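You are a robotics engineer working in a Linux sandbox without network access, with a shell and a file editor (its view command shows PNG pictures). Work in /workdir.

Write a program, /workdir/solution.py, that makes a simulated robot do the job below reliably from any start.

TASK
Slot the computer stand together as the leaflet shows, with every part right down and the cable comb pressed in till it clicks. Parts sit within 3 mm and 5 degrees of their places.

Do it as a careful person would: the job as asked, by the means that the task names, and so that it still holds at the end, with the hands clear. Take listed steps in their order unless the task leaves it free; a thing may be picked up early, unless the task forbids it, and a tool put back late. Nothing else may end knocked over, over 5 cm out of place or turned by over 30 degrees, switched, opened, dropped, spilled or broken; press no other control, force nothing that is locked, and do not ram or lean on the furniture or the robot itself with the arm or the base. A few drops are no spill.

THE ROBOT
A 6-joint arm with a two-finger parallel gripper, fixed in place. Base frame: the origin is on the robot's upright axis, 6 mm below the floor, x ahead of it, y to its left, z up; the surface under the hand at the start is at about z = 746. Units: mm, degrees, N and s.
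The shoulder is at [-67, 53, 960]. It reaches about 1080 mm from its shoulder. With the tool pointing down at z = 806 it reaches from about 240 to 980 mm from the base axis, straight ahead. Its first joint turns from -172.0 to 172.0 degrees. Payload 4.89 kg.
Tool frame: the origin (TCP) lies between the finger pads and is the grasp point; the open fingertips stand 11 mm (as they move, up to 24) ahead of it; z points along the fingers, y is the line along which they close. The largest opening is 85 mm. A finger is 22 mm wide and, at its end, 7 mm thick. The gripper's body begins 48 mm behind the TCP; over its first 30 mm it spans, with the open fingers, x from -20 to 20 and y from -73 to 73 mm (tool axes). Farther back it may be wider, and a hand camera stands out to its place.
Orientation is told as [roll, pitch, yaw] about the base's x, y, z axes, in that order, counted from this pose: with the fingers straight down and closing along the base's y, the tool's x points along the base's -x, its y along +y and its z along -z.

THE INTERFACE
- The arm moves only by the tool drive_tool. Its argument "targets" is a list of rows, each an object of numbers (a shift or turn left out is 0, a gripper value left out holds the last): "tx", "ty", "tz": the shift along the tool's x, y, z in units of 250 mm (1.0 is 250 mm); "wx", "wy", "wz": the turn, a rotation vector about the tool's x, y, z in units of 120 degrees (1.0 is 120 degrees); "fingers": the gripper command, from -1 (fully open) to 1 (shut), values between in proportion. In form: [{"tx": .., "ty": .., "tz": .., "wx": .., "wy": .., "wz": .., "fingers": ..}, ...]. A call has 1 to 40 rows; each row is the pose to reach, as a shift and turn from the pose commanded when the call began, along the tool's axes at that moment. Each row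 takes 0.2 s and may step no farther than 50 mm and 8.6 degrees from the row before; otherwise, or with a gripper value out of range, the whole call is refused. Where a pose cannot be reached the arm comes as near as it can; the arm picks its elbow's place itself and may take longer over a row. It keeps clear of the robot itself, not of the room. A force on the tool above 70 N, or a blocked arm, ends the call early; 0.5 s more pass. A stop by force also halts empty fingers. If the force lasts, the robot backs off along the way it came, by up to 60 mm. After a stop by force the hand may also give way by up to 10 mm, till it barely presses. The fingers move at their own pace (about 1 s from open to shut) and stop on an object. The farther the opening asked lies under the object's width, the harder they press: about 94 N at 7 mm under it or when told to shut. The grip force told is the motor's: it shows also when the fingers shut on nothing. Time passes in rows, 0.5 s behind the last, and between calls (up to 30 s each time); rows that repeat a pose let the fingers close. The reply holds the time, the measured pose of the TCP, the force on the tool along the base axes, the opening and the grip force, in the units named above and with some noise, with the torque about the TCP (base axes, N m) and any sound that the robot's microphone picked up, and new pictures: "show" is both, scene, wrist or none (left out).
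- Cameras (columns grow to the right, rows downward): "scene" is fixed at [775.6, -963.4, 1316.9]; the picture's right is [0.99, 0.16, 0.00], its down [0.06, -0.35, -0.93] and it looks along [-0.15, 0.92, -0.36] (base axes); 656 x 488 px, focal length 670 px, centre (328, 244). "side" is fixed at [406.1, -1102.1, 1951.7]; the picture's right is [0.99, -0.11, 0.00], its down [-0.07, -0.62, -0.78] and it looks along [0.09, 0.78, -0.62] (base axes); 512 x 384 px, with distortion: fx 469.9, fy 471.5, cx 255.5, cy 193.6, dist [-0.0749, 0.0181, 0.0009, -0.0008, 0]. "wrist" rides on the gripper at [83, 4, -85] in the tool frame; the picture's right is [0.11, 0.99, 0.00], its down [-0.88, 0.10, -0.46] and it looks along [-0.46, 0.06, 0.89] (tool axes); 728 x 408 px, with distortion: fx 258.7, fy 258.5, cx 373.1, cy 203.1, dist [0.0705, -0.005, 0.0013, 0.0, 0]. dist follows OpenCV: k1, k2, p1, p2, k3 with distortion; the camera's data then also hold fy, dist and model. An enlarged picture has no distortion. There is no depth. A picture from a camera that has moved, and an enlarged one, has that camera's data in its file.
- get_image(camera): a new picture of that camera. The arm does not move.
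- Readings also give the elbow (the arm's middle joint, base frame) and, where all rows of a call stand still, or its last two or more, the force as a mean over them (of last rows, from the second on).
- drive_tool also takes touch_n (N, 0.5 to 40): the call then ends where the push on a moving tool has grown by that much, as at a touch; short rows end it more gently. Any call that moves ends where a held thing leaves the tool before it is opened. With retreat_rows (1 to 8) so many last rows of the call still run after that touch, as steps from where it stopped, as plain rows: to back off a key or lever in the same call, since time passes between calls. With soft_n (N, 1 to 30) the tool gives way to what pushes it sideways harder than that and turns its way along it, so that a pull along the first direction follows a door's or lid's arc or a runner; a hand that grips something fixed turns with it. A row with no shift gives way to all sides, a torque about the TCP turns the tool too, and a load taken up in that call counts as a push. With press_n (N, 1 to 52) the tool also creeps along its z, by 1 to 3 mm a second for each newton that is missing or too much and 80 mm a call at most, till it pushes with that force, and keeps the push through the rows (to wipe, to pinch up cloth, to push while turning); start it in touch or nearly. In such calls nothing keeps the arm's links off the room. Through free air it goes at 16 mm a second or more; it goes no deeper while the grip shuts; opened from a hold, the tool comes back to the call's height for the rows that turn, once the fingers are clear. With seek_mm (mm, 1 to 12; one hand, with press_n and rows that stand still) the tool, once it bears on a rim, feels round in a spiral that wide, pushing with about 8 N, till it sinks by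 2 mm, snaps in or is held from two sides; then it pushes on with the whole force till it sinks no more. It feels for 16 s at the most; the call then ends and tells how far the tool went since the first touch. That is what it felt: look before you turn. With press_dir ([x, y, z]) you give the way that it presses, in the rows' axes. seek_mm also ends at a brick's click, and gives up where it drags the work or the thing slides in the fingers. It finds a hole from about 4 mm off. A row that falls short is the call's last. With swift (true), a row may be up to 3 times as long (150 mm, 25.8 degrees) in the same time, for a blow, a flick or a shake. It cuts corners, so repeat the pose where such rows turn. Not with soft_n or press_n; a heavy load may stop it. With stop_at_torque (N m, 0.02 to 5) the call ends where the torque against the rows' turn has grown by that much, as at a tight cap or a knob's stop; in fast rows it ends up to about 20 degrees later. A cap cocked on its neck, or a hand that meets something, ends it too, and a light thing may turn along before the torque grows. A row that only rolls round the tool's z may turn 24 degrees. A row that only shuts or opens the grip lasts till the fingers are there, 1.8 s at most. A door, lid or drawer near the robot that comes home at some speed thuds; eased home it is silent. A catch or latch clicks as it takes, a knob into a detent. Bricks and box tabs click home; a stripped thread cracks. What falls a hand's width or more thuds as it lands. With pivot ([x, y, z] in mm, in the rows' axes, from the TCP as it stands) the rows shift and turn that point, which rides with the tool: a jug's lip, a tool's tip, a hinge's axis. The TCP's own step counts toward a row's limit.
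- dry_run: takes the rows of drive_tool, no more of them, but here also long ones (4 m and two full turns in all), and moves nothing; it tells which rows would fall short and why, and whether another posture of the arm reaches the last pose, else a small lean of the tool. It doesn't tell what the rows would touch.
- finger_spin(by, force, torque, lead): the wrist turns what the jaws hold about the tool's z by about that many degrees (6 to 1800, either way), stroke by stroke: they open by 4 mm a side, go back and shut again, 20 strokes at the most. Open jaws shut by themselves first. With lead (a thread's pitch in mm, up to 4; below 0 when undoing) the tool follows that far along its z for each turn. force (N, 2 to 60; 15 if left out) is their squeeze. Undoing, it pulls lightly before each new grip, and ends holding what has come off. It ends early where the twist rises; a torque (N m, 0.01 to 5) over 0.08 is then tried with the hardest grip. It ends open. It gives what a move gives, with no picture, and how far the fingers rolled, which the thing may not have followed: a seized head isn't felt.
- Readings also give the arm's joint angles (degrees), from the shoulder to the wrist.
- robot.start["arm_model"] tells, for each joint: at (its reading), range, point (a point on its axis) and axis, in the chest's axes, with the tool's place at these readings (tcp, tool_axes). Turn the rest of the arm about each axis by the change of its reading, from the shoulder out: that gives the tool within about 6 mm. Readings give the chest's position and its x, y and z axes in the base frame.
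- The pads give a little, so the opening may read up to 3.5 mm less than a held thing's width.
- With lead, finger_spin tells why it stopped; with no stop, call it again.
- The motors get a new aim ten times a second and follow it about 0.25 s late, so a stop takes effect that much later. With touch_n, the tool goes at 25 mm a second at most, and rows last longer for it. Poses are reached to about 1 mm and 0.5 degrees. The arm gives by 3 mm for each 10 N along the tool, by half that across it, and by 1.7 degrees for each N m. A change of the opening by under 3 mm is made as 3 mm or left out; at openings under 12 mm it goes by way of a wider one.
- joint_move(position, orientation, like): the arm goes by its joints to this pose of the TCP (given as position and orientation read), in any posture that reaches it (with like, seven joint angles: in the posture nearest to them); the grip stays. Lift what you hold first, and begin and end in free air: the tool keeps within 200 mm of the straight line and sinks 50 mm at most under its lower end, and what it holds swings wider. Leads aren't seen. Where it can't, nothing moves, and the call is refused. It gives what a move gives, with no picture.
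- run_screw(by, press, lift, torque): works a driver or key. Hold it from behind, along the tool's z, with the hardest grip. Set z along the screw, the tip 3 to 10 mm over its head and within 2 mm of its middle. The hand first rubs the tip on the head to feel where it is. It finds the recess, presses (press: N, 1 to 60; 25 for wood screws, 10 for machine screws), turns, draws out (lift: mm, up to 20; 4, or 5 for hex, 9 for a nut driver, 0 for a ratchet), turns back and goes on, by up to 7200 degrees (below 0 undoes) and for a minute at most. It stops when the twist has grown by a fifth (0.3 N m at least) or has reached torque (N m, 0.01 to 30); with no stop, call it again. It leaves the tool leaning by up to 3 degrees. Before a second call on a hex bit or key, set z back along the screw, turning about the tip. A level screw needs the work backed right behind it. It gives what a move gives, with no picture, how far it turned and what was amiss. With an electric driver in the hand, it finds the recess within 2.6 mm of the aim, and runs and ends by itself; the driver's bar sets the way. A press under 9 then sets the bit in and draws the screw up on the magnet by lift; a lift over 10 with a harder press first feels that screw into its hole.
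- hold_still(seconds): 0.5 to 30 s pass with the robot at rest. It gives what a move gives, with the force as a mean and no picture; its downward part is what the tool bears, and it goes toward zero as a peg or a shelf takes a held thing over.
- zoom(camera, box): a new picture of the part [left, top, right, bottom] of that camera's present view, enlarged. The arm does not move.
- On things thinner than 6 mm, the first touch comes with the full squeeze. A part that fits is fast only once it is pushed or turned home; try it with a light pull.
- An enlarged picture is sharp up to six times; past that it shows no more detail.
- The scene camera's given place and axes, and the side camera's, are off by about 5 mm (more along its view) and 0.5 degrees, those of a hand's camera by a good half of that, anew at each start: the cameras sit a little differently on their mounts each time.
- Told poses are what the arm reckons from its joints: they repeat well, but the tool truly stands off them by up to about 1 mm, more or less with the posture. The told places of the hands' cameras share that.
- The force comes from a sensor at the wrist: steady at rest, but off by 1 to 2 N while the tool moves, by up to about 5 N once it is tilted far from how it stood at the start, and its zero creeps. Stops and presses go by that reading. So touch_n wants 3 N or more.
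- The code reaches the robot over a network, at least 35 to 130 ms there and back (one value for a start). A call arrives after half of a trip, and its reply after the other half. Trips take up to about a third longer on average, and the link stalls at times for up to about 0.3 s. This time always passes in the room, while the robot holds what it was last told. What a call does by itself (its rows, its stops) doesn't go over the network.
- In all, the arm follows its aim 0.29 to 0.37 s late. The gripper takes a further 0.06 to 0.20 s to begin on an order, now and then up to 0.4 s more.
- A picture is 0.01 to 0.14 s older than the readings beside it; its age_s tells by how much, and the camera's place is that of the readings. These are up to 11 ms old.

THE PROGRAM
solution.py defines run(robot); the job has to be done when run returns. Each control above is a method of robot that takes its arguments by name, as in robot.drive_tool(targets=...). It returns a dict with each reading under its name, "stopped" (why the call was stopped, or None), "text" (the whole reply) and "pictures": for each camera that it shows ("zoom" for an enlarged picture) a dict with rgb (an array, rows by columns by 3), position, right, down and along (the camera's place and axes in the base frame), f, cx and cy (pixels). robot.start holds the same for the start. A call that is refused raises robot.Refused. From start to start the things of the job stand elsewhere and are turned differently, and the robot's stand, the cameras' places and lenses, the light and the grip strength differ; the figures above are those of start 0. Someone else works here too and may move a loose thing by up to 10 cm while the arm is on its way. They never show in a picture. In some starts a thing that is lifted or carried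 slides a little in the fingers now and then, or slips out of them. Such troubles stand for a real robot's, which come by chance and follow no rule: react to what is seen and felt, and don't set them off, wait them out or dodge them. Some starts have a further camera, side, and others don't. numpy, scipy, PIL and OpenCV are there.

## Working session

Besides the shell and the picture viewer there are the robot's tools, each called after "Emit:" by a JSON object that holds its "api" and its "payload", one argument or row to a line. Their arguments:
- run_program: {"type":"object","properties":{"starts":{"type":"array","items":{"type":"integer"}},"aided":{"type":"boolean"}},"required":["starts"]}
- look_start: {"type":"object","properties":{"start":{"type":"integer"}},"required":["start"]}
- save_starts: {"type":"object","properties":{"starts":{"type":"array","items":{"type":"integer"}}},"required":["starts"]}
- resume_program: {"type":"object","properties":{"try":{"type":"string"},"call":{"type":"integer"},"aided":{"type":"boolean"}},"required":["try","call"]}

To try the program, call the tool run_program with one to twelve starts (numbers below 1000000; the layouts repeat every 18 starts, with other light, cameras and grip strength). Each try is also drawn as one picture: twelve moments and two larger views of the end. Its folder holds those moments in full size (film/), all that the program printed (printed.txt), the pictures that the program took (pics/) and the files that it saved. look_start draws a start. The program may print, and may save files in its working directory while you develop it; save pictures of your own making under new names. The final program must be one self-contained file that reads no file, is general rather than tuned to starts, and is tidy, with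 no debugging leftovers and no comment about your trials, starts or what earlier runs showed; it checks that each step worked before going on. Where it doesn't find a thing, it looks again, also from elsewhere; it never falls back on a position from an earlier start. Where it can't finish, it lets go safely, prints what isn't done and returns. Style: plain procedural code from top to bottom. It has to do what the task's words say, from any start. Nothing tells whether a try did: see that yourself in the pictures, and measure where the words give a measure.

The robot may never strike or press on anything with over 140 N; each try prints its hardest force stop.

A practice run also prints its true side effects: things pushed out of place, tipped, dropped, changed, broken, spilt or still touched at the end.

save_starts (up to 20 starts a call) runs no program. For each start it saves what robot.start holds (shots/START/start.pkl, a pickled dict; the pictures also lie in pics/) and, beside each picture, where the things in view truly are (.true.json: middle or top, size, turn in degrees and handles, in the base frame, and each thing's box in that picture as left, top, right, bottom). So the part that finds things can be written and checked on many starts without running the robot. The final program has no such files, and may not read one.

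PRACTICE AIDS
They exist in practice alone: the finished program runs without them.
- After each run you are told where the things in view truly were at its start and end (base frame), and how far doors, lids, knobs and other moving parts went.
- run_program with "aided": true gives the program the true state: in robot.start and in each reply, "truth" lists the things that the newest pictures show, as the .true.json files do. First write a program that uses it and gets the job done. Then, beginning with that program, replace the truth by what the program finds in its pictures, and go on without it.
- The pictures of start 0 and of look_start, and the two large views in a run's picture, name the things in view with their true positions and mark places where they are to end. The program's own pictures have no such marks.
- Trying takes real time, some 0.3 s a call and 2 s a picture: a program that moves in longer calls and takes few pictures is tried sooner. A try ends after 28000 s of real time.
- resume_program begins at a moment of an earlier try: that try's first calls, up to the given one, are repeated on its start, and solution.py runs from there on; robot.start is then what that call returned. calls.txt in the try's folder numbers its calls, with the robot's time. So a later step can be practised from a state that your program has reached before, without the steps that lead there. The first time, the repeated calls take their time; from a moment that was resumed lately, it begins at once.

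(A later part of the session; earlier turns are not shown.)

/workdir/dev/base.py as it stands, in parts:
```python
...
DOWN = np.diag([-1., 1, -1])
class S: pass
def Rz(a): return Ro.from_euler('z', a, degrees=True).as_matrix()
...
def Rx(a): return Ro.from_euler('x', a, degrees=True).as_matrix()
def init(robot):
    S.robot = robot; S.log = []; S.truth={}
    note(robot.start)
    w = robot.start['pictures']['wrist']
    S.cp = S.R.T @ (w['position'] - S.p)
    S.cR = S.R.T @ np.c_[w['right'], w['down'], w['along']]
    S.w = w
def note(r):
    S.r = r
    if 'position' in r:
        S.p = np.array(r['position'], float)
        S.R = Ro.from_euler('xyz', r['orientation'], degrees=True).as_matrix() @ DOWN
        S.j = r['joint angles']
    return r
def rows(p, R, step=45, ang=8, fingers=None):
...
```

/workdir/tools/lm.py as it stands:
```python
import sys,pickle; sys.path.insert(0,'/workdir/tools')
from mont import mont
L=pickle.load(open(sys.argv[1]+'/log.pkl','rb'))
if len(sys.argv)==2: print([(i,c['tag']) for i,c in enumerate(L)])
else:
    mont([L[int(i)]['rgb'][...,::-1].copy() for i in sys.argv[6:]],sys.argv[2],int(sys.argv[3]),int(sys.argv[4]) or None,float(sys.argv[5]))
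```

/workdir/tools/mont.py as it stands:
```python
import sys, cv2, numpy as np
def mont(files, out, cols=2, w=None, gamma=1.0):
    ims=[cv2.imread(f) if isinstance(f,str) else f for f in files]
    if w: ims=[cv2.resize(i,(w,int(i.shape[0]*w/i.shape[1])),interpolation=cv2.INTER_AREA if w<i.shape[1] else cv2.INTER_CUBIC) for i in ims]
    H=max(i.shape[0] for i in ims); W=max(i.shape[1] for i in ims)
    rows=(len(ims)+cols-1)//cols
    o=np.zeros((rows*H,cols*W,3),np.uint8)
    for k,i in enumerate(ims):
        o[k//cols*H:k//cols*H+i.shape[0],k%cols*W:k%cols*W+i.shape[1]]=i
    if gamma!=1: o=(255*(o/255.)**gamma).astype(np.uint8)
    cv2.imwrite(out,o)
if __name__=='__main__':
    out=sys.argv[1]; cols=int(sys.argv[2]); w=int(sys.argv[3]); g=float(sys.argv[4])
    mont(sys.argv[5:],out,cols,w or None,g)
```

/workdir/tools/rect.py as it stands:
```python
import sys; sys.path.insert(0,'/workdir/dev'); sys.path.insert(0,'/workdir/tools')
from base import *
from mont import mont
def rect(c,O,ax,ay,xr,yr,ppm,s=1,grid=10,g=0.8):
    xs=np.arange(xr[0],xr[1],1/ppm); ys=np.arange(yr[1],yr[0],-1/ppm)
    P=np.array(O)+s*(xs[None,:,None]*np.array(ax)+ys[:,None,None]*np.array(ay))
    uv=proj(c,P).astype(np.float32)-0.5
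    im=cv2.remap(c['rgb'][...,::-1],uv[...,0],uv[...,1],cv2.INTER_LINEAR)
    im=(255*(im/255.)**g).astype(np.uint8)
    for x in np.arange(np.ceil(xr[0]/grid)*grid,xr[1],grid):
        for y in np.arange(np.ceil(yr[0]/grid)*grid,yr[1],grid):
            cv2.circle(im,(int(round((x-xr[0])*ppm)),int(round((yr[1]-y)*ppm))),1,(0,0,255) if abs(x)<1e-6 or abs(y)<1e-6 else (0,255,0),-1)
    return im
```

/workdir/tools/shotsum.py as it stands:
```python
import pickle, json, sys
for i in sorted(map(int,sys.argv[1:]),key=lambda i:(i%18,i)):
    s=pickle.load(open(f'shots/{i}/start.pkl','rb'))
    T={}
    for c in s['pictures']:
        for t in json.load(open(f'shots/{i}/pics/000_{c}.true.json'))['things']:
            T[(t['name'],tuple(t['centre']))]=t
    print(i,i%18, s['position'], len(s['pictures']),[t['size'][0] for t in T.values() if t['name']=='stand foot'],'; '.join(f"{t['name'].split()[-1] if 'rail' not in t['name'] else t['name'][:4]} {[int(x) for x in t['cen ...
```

View /workdir/v/a.png

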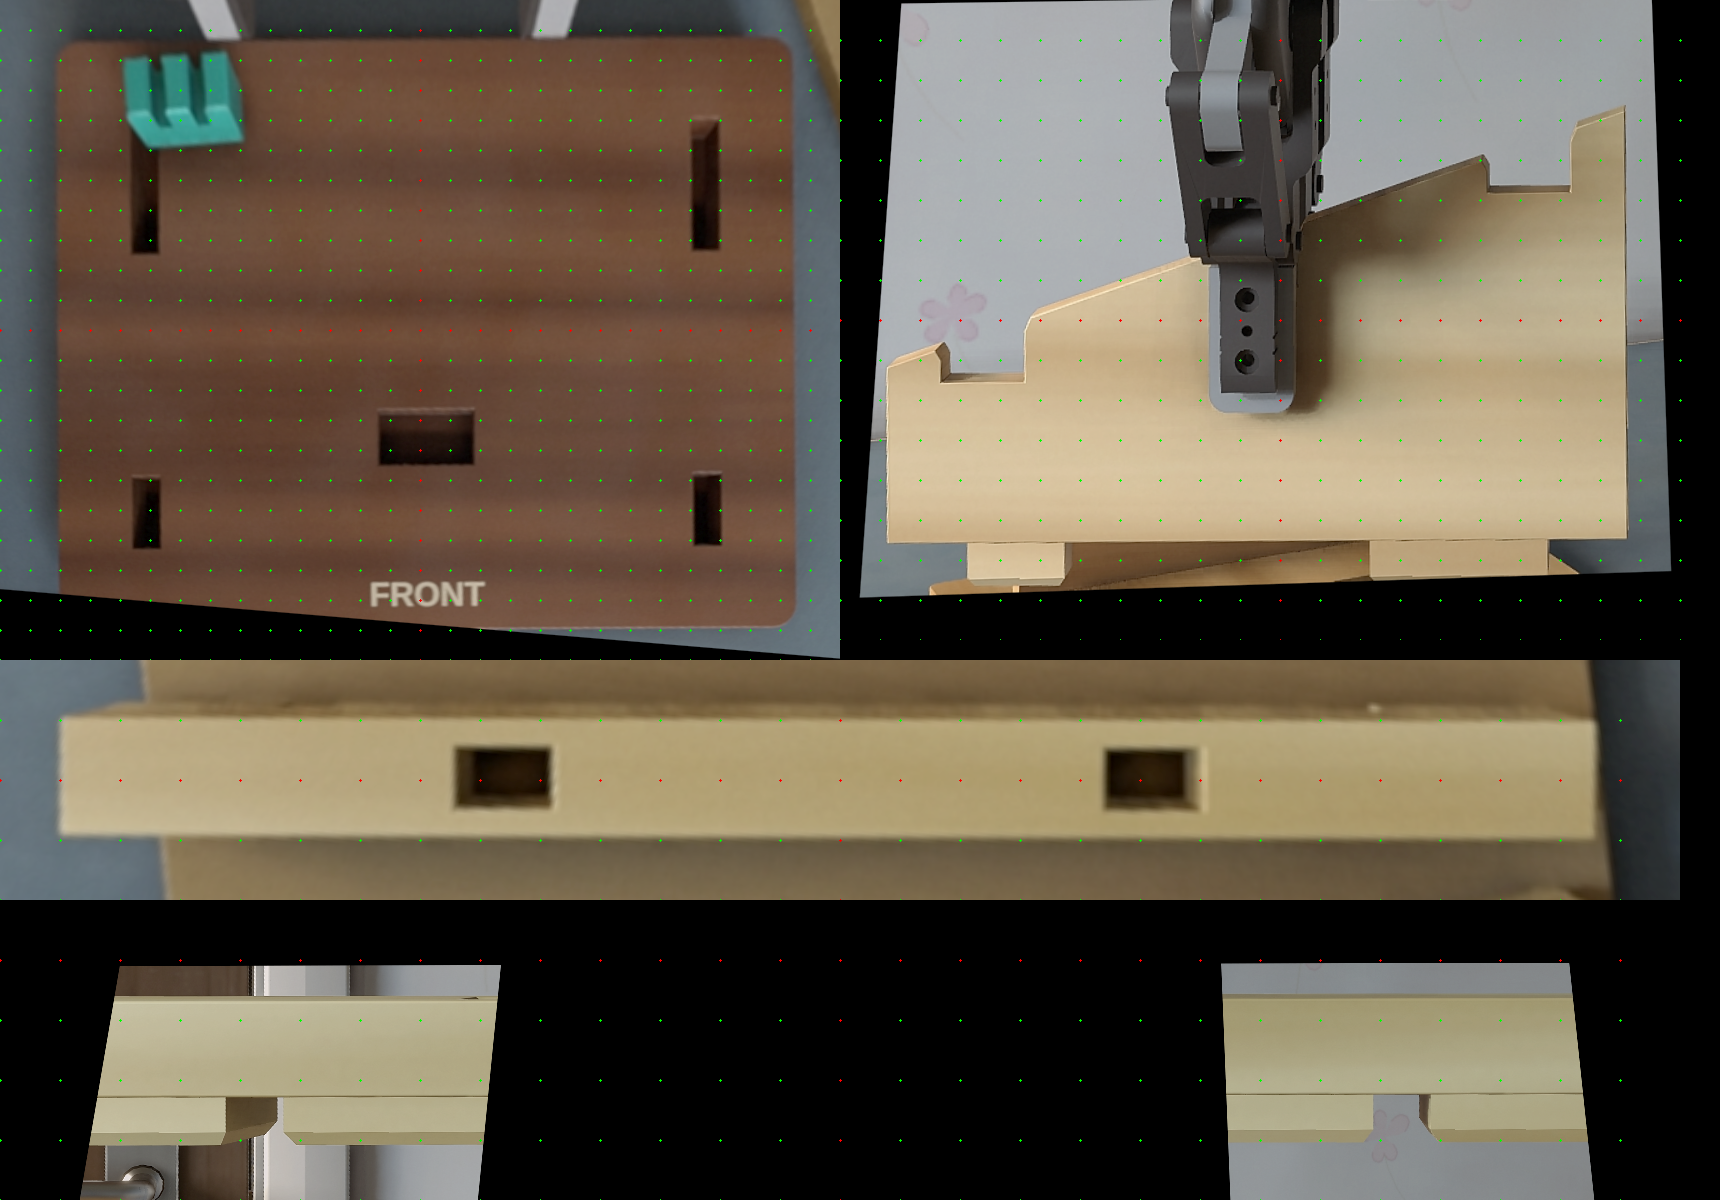

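```bash
cd /workdir; df -h . | tail -1
cat dev/base.py - > solution.py <<'E'
def run(robot):
    init(robot)
    C=[S.p.copy(),S.R.copy()]
    def go(p,R=None,step=45,hold=0,**kw):
        R=C[1] if R is None else R
        mp,mR=S.p,S.R; S.p,S.R=C
        rw=rows(p,R,step); rw+=[rw[-1]]*hold
        r=note(robot.drive_tool(targets=rw,**kw)); d=np.array(p)-C[0]; C[:]=np.array(p,float),R
        print(d,'e',S.p-p,Ro.from_matrix(S.R@R.T).as_rotvec(degrees=True),r['wrist_force'],r['stopped'] or '')
        return r
    go([640,250,900],Rz(27)@DOWN)
    for k in range(3): go(C[0])
    go([640,250,830],hold=1)
    for k in range(2): go(C[0])
    for d in ([.3,0,0],)*4+([-.3,0,0],)*4+([0,.3,0],)*3+([0,-.3,0],)*3+([0,0,-3],)*4: go(C[0]+d)
    r=note(robot.drive_tool(targets=[dict(fingers=1)])); print(r['text'])
    r=go([640,250,770],step=3,touch_n=5); print(r['text'])
    for k in range(2): r=note(robot.drive_tool(targets=[dict(tx=0)])); print(S.p,r['wrist_force'])
    r=note(robot.drive_tool(targets=[dict(tz=-10/250)])); print(S.p,r['wrist_force'])
    r=note(robot.drive_tool(targets=[dict(tz=0)]*10,press_n=20)); print(r['text'])
    r=note(robot.drive_tool(targets=[dict(tx=0)])); print(S.p,r['wrist_force'])
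    r=note(robot.drive_tool(targets=[dict(tz=-20/250)])); print(S.p,r['wrist_force'])
    r=robot.dry_run(targets=[dict(tx=-3)]); print(r)
    r=robot.dry_run(targets=[dict(wz=1.49)]); print(r)
    r=robot.dry_run(targets=[dict(wz=-1.49)]); print(r)
E
```

```text
/dev/vda        252G  1.6G   80G   2% /
```

Emit:
{"api": "run_program", "payload": {
  "starts": [18],
  "aided": true
}}

```text
start 18: the program ran to its end; ended at 36 s after 36 calls; force stops 0; side effects: the hand isn't clear of rs foot; picture: runs/007_start18/film.png
truly, at the start (base frame, mm): stand foot middle [674.0, 251.0, 755.0], turned -63.0 degrees; side cheek middle [429.0, 586.0, 813.0], turned -52.0 degrees; side cheek middle [462.0, 544.0, 813.0], turned -52.0 degrees; slotted rail middle [827.0, 33.0, 767.0], turned -140.0 degrees; plain rail middle [800.0, 88.0, 767.0], turned 39.0 degrees; slotted rail middle [881.0, -13.0, 767.0], turned -125.0 degrees; front stop middle [688.0, 537.0, 767.0], turned -115.0 degrees; front stop middle [533.0, 453.0, 773.0], turned -55.0 degrees; rest pad middle [371.0, 397.0, 757.0], turned -7.0 degrees; rest pad middle [494.0, 503.0, 764.0], turned 128.0 degrees; cable comb middle [705.0, 359.0, 774.0], turned 121.0 degrees; cheek rack middle [484.0, 515.0, 754.0], turned -52.0 degrees; computer stand leaflet middle [920.0, 397.0, 878.0], turned -52.0 degrees
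truly, at the end (base frame, mm): stand foot middle [674.0, 251.0, 755.0], turned -63.0 degrees; side cheek middle [429.0, 586.0, 813.0], turned -52.0 degrees; side cheek middle [462.0, 544.0, 813.0], turned -52.0 degrees; slotted rail middle [827.0, 33.0, 767.0], turned -140.0 degrees; plain rail middle [800.0, 88.0, 767.0], turned 39.0 degrees; slotted rail middle [881.0, -13.0, 767.0], turned -125.0 degrees; front stop middle [688.0, 537.0, 767.0], turned -115.0 degrees; front stop middle [533.0, 453.0, 773.0], turned -55.0 degrees; rest pad middle [371.0, 397.0, 757.0], turned -7.0 degrees; rest pad middle [494.0, 503.0, 764.0], turned 128.0 degrees; cable comb middle [705.0, 360.0, 774.0], turned 121.0 degrees; rail board middle [844.0, 29.0, 750.0], turned -44.0 degrees; computer stand leaflet middle [920.0, 397.0, 878.0], turned -52.0 degrees; cheek rack middle [484.0, 515.0, 754.0], turned -52.0 degrees
 'centre': [484.0, 515.0, 754.0], 'size': [242.0, 253.0, 17.0], 'yaw': -52.0, 'tilt': 0, 'foot_top_z': [746.0, 763.0]}], 'pictures': {}}
{'stopped': None, 'text': 'would fall short: row 1 (row 1: joint 6 at its end (1 is at the shoulder); short by 2.0 mm and 20.0 degrees; another posture of the arm reaches the last pose)', 'would fall short': 'row 1 (row 1: joint 6 at its end (1 is at the shoulder); short by 2.0 mm and 20.0 degrees; another posture of the arm reaches the last pose)', 'truth': [{'name': 'stand foot', 'centre': [674.0, 251.0, 755.0], 'size': [263.0, 211.0, 18.0], 'yaw': -63.0, 'tilt': 0, 'foot_top_z': [746.0, 764.0]}, {'name': 'side cheek', 'centre': [429.0, 586.0, 813.0], 'size': [9.0, 194.0, 124.0], 'yaw': -52.0, 'tilt': 0, 'foot_top_z': [751.0, 875.0]}, {'name': 'side cheek', 'centre': [462.0, 544.0, 813.0], 'size': [9.0, 194.0, 124.0], 'yaw':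 -52.0, 'tilt': 0, 'foot_top_z': [751.0, 875.0]}, {'name': 'slotted rail', 'centre': [827.0, 33.0, 767.0], 'size': [274.0, 21.0, 25.0], 'yaw': -140.0, 'tilt': 0, 'foot_top_z': [754.0, 780.0]}, {'name': 'plain rail', 'centre': [800.0, 88.0, 767.0], 'size': [274.0, 21.0, 25.0], 'yaw': 39.0, 'tilt': 0, 'foot_top_z': [754.0, 780.0]}, {'name': 'slotted rail', 'centre': [881.0, -13.0, 767.0], 'size': [274.0, 21.0, 25.0], 'yaw': -125.0, 'tilt': 0, 'foot_top_z': [754.0, 780.0]}, {'name': 'front stop', 'centre': [688.0, 537.0, 767.0], 'size': [25.0, 21.0, 42.0], 'yaw': -115.0, 'tilt': 0, 'foot_top_z': [746.0, 788.0]}, {'name': 'front stop', 'centre': [533.0, 453.0, 773.0], 'size': [25.0, 21.0, 42.0], 'yaw': -55.0, 'tilt': 0, 'foot_top_z': [752.0, 794.0]}, {'name': 'rest pad', 'centre': [371.0, 397.0, 757.0], 'size': [34.0, 21.0, 23.0], 'yaw': -7.0, 'tilt': 0, 'foot_top_z': [746.0, 769.0]}, {'name': 'rest pad', 'centre': [494.0, 503.0, 764.0], 'size': [34.0, 21.0, 23.0], 'yaw': 128.0, 'tilt': 0, 'foot_top_z': [752.0, 775.0]}, {'name': 'cable comb', 'centre': [705.0, 360.0, 774.0], 'size': [34.0, 19.0, 21.0], 'yaw': 121.0, 'tilt': 0, 'foot_top_z': [764.0, 785.0]}, {'name': 'rail board', 'centre': [844.0, 29.0, 750.0], 'size': [202.0, 283.0, 9.0], 'yaw': -44.0, 'tilt': 0, 'foot_top_z': [746.0, 754.0]}, {'name': 'computer stand leaflet', 'centre': [920.0, 397.0, 878.0], 'size': [420.0, 193.0, 265.0], 'yaw': -52.0, 'tilt': 0, 'foot_top_z': [746.0, 1011.0]}, {'name': 'cheek rack', 'centre': [484.0, 515.0, 754.0], 'size': [242.0, 253.0, 17.0], 'yaw': -52.0, 'tilt': 0, 'foot_top_z': [746.0, 763.0]}], 'pictures': {}}
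```

```bash
cd /workdir; head -27 runs/007_start18/printed.txt
```

```text
[  78.2  -47.  -179.9] e [-0.3 -0.4  0.4] [ 0.36 -0.04 -0.1 ] [-0.3, 0.0, 0.4] 
[0. 0. 0.] e [-0.2  0.   0.2] [ 0.27 -0.09 -0.2 ] [-0.1, 0.2, 0.4] 
[0. 0. 0.] e [-0.2  0.   0.3] [ 0.27 -0.09 -0.2 ] [-0.3, 0.1, 0.3] 
[0. 0. 0.] e [-0.2  0.   0.2] [ 0.27 -0.09 -0.2 ] [-0.2, -0.1, 0.3] 
[  0.   0. -70.] e [0.  0.1 0.4] [ 0.27 -0.09 -0.2 ] [-0.1, -0.3, 0.3] 
[0. 0. 0.] e [0.  0.1 0.5] [ 0.27 -0.09 -0.2 ] [-0.1, -0.4, 0.4] 
[0. 0. 0.] e [0.  0.1 0.5] [ 0.27 -0.09 -0.2 ] [0.1, -0.3, 0.1] 
[0.3 0.  0. ] e [-0.3  0.1  0.5] [ 0.27 -0.09 -0.2 ] [-0.1, -0.4, -0.1] 
[0.3 0.  0. ] e [-0.6  0.1  0.5] [ 0.27 -0.09 -0.2 ] [0.0, -0.3, 0.3] 
[0.3 0.  0. ] e [0.2 0.3 0.3] [ 0.27 -0.09 -0.2 ] [-0.4, 0.0, 0.2] 
[0.3 0.  0. ] e [-0.2  0.3  0.3] [ 0.27 -0.09 -0.2 ] [-0.5, -0.1, 0.1] 
[-0.3  0.   0. ] e [0.1 0.3 0.3] [ 0.27 -0.09 -0.2 ] [0.0, -0.2, 0.1] 
[-0.3  0.   0. ] e [0.5 0.3 0.3] [ 0.27 -0.09 -0.2 ] [-0.2, -0.1, 0.3] 
[-0.3  0.   0. ] e [-0.3  0.   0.5] [ 0.27 -0.09 -0.2 ] [-0.4, 0.0, -0.1] 
[-0.3  0.   0. ] e [0.1 0.  0.5] [ 0.27 -0.09 -0.2 ] [-0.4, -0.1, -0.1] 
[0.  0.3 0. ] e [ 0.1 -0.3  0.5] [ 0.27 -0.09 -0.2 ] [-0.3, -0.1, -0.2] 
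[0.  0.3 0. ] e [ 0.1 -0.6  0.5] [ 0.27 -0.09 -0.2 ] [-0.3, -0.2, -0.1] 
[0.  0.3 0. ] e [-0.3  0.1  0.4] [ 0.27 -0.09 -0.2 ] [-0.6, 0.2, 0.0] 
[ 0.  -0.3  0. ] e [-0.3  0.4  0.4] [ 0.27 -0.09 -0.2 ] [-0.3, -0.2, -0.1] 
[ 0.  -0.3  0. ] e [ 0.  -0.1  0.5] [ 0.27 -0.09 -0.2 ] [-0.2, 0.3, 0.0] 
[ 0.  -0.3  0. ] e [0.  0.2 0.6] [ 0.27 -0.09 -0.2 ] [-0.3, 0.2, 0.1] 
[ 0.  0. -3.] e [0.  0.1 0.5] [ 0.27 -0.09 -0.2 ] [-0.2, -0.2, 0.1] 
[ 0.  0. -3.] e [0.  0.  0.3] [ 0.27 -0.09 -0.2 ] [-0.1, 0.1, 0.3] 
[ 0.  0. -3.] e [0.  0.  0.6] [ 0.27 -0.09 -0.2 ] [-0.1, 0.3, 0.2] 
[ 0.  0. -3.] e [0.2 0.2 0.3] [ 0.27 -0.09 -0.2 ] [-0.3, 0.3, 0.4] 
clock: 25.4
position: [640.1, 250.2, 818.4]
```

```bash
cd /workdir; tail -n +28 runs/007_start18/printed.txt | grep -v -e chest -e elbow -e 'joint' | cut -c1-250 | head -40
cat dev/base.py - > solution.py <<'E'
def run(robot):
    init(robot)
    C=[S.p.copy(),S.R.copy()]
    def go(p,R=None,step=45,hold=0,**kw):
        R=C[1] if R is None else R
        mp,mR=S.p,S.R; S.p,S.R=C
        rw=rows(p,R,step); rw+=[rw[-1]]*hold
        r=note(robot.drive_tool(targets=rw,**kw)); d=np.array(p)-C[0]; w=Ro.from_matrix(R@C[1].T).as_rotvec(degrees=True); C[:]=np.array(p,float),R
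        f=lambda a:' '.join('%5.2f'%x for x in a)
        print(' '.join('%g'%round(x,1) for x in np.r_[d,w]+1e-9),'|',f(S.p-p),'|',f(Ro.from_matrix(S.R@R.T).as_rotvec(degrees=True)),file=open('o.txt','a'))
        return r
    go([640,250,900],Rz(27)@DOWN)
    for a in [.15]*6+[-.15]*6+[1,-1,2,-2,5,-5,20,-20]: go(C[0],Rz(a)@C[1])
    for a in [1,-1,3,-3]: go(C[0],Rx(a)@C[1])
    for d in ([1.5,0,0],[-1.5,0,0],[0,0,2],[0,0,-2],[0,0,10],[0,0,-10],[-200,200,50],[0,0,-3],[0,0,-3],[400,-400,0],[0,0,-3],[0,0,-3]): go(C[0]+d)
E
```

```text
orientation: [0.2, -0.2, 26.8]
wrist_force: [-0.2, 0.1, 0.4]
mean force: [-0.16, 0.08, 0.29]
wrist_torque: [-0.02, -0.03, 0.02]
gripper_width: 0.0
grip_force: 59.2
[  0.   0. -48.] e [ 0.3  0.3 17.7] [ 0.27 -0.09 -0.2 ] [-2.7, -0.4, 5.9] stopped in row 12: the force on the tool changed by as much as was asked; the commanded pose now lies on the row's line, as far along as the tool got
clock: 28.5
position: [640.3, 250.3, 787.7]
orientation: [0.2, -0.2, 26.8]
wrist_force: [-2.7, -0.4, 5.9]
wrist_torque: [-0.01, 0.06, 0.02]
gripper_width: 0.0
grip_force: 59.0
stopped in row 12: the force on the tool changed by as much as was asked; the commanded pose now lies on the row's line, as far along as the tool got
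[640.2 250.3 787.7] [-0.5, 0.1, 0.2]
[640.2 250.3 787.7] [-0.4, -0.1, 0.4]
[639.8 250.4 797.5] [-0.4, -0.1, -0.2]
clock: 33.9
position: [640.2, 250.6, 787.4]
orientation: [0.2, -0.3, 26.8]
wrist_force: [-6.6, -1.8, 20.9]
mean force: [-5.11, -1.41, 15.95]
wrist_torque: [0.0, 0.13, -0.03]
gripper_width: 0.0
grip_force: 81.8
[640.2 250.6 787.4] [-6.8, -1.7, 20.7]
[639.3 250.3 798.6] [-0.2, -0.2, -0.5]
{'stopped': None, 'text': 'every row is in reach', 'every row is in reach': '', 'truth': [{'name': 'stand foot', 'centre': [674.0, 251.0, 755.0], 'size': [263.0, 211.0, 18.0], 'yaw': -63.0, 'tilt': 0, 'foot_top_z': [746.0, 764.0]}, {'name': 'side che
```

Emit:
{"api": "run_program", "payload": {
  "starts": [19],
  "aided": true
}}

```text
start 19: the program ran to its end; ended at 46 s after 37 calls; force stops 0; side effects: none; picture: runs/008_start19/film.png
truly, at the start (base frame, mm): stand foot middle [603.0, 426.0, 739.0], turned -73.0 degrees; side cheek middle [380.0, 729.0, 794.0], turned -68.0 degrees; side cheek middle [399.0, 683.0, 794.0], turned -68.0 degrees; slotted rail middle [794.0, 149.0, 750.0], turned -152.0 degrees; plain rail middle [754.0, 209.0, 750.0], turned -157.0 degrees; slotted rail middle [758.0, 261.0, 750.0], turned 18.0 degrees; front stop middle [408.0, 401.0, 751.0], turned -12.0 degrees; front stop middle [440.0, 581.0, 757.0], turned 112.0 degrees; rest pad middle [576.0, 803.0, 742.0], turned -123.0 degrees; rest pad middle [418.0, 637.0, 748.0], turned 112.0 degrees; cable comb middle [609.0, 595.0, 741.0], turned -99.0 degrees; rail board middle [775.0, 211.0, 735.0], turned -65.0 degrees
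truly, at the end (base frame, mm): stand foot middle [603.0, 426.0, 739.0], turned -73.0 degrees; side cheek middle [380.0, 729.0, 794.0], turned -68.0 degrees; side cheek middle [399.0, 683.0, 794.0], turned -68.0 degrees; slotted rail middle [794.0, 149.0, 750.0], turned -152.0 degrees; plain rail middle [754.0, 209.0, 750.0], turned -157.0 degrees; slotted rail middle [758.0, 261.0, 750.0], turned 18.0 degrees; front stop middle [408.0, 401.0, 751.0], turned -12.0 degrees; front stop middle [440.0, 581.0, 757.0], turned 112.0 degrees; rest pad middle [576.0, 803.0, 742.0], turned -123.0 degrees; rest pad middle [418.0, 637.0, 748.0], turned 112.0 degrees; cable comb middle [609.0, 595.0, 741.0], turned -99.0 degrees; rail board middle [775.0, 211.0, 735.0], turned -65.0 degrees
```

```bash
cd /workdir; cat runs/008_start19/o.txt
```

```text
80.5 246.2 -94.9 0 0 27 | -0.10 -0.70 -0.10 |  0.09 -0.18  0.00
0 0 0 0 0 0.2 |  0.10  0.60  0.10 |  0.09 -0.18 -0.15
0 0 0 0 0 0.2 |  0.10  0.40  0.30 |  0.09 -0.18 -0.30
0 0 0 0 0 0.2 |  0.10  0.40  0.30 |  0.09 -0.18  0.15
0 0 0 0 0 0.2 |  0.10  0.40  0.30 |  0.09 -0.18 -0.10
0 0 0 0 0 0.2 |  0.10  0.40  0.30 |  0.09 -0.18 -0.25
0 0 0 0 0 0.2 |  0.10  0.50  0.30 |  0.09 -0.18  0.10
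0 0 0 0 0 -0.1 |  0.10  0.40  0.30 |  0.09 -0.18  0.25
0 0 0 0 0 -0.1 |  0.10  0.50  0.30 |  0.09 -0.18 -0.10
0 0 0 0 0 -0.1 |  0.10  0.50  0.30 |  0.09 -0.18  0.05
0 0 0 0 0 -0.1 |  0.10  0.50  0.30 |  0.09 -0.18  0.20
0 0 0 0 0 -0.1 |  0.10  0.50  0.30 |  0.09 -0.18 -0.15
0 0 0 0 0 -0.1 |  0.10  0.50  0.30 |  0.09 -0.18 -0.00
0 0 0 0 0 1 |  0.10  0.50  0.30 |  0.09 -0.18  0.10
0 0 0 0 0 -1 |  0.10  0.50  0.30 |  0.09 -0.18 -0.00
0 0 0 0 0 2 |  0.10  0.50  0.30 |  0.10 -0.17  0.10
0 0 0 0 0 -2 |  0.20  0.60  0.30 |  0.09 -0.18 -0.00
0 0 0 0 0 5 |  0.20  0.60  0.30 |  0.11 -0.17 -0.10
0 0 0 0 0 -5 |  0.20  0.60  0.30 |  0.09 -0.18 -0.00
0 0 0 0 0 20 |  0.20  0.70  0.30 |  0.15 -0.14  0.00
0 0 0 0 0 -20 |  0.20  0.70  0.30 |  0.09 -0.18 -0.10
0 0 0 1 0 0 |  0.20  0.20  0.30 |  0.16 -0.08 -0.10
0 0 0 -1 0 0 |  0.10  0.80  0.20 |  0.13 -0.04 -0.10
0 0 0 3 0 0 |  0.00  0.30  0.20 | -0.05 -0.07 -0.07
0 0 0 -3 0 0 |  0.20  0.80  0.40 | -0.13 -0.18 -0.10
1.5 0 0 0 0 0 |  0.20  0.40  0.40 | -0.18 -0.09 -0.10
-1.5 0 0 0 0 0 |  0.40  0.70  0.40 | -0.13 -0.18 -0.10
0 0 2 0 0 0 |  0.20  0.50 -0.10 | -0.18 -0.09 -0.10
0 0 -2 0 0 0 |  0.30  0.60 -0.20 | -0.13 -0.18 -0.10
0 0 10 0 0 0 |  0.30  0.50  0.00 | -0.13 -0.18 -0.10
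0 0 -10 0 0 0 |  0.30  0.50  0.30 | -0.18 -0.09 -0.10
-200 200 50 0 0 0 |  0.30  0.00  0.20 | -0.22 -0.23 -0.10
0 0 -3 0 0 0 | -0.40  0.10 -0.50 | -0.18 -0.09 -0.10
0 0 -3 0 0 0 | -0.20  0.30 -0.10 | -0.13 -0.18 -0.10
400 -400 0 0 0 0 |  0.20  0.10 -0.40 |  0.13  0.18 -0.10
0 0 -3 0 0 0 |  0.10 -0.10 -0.40 |  0.09  0.05 -0.10
0 0 -3 0 0 0 |  0.00 -0.30 -0.50 |  0.09  0.05 -0.10
```

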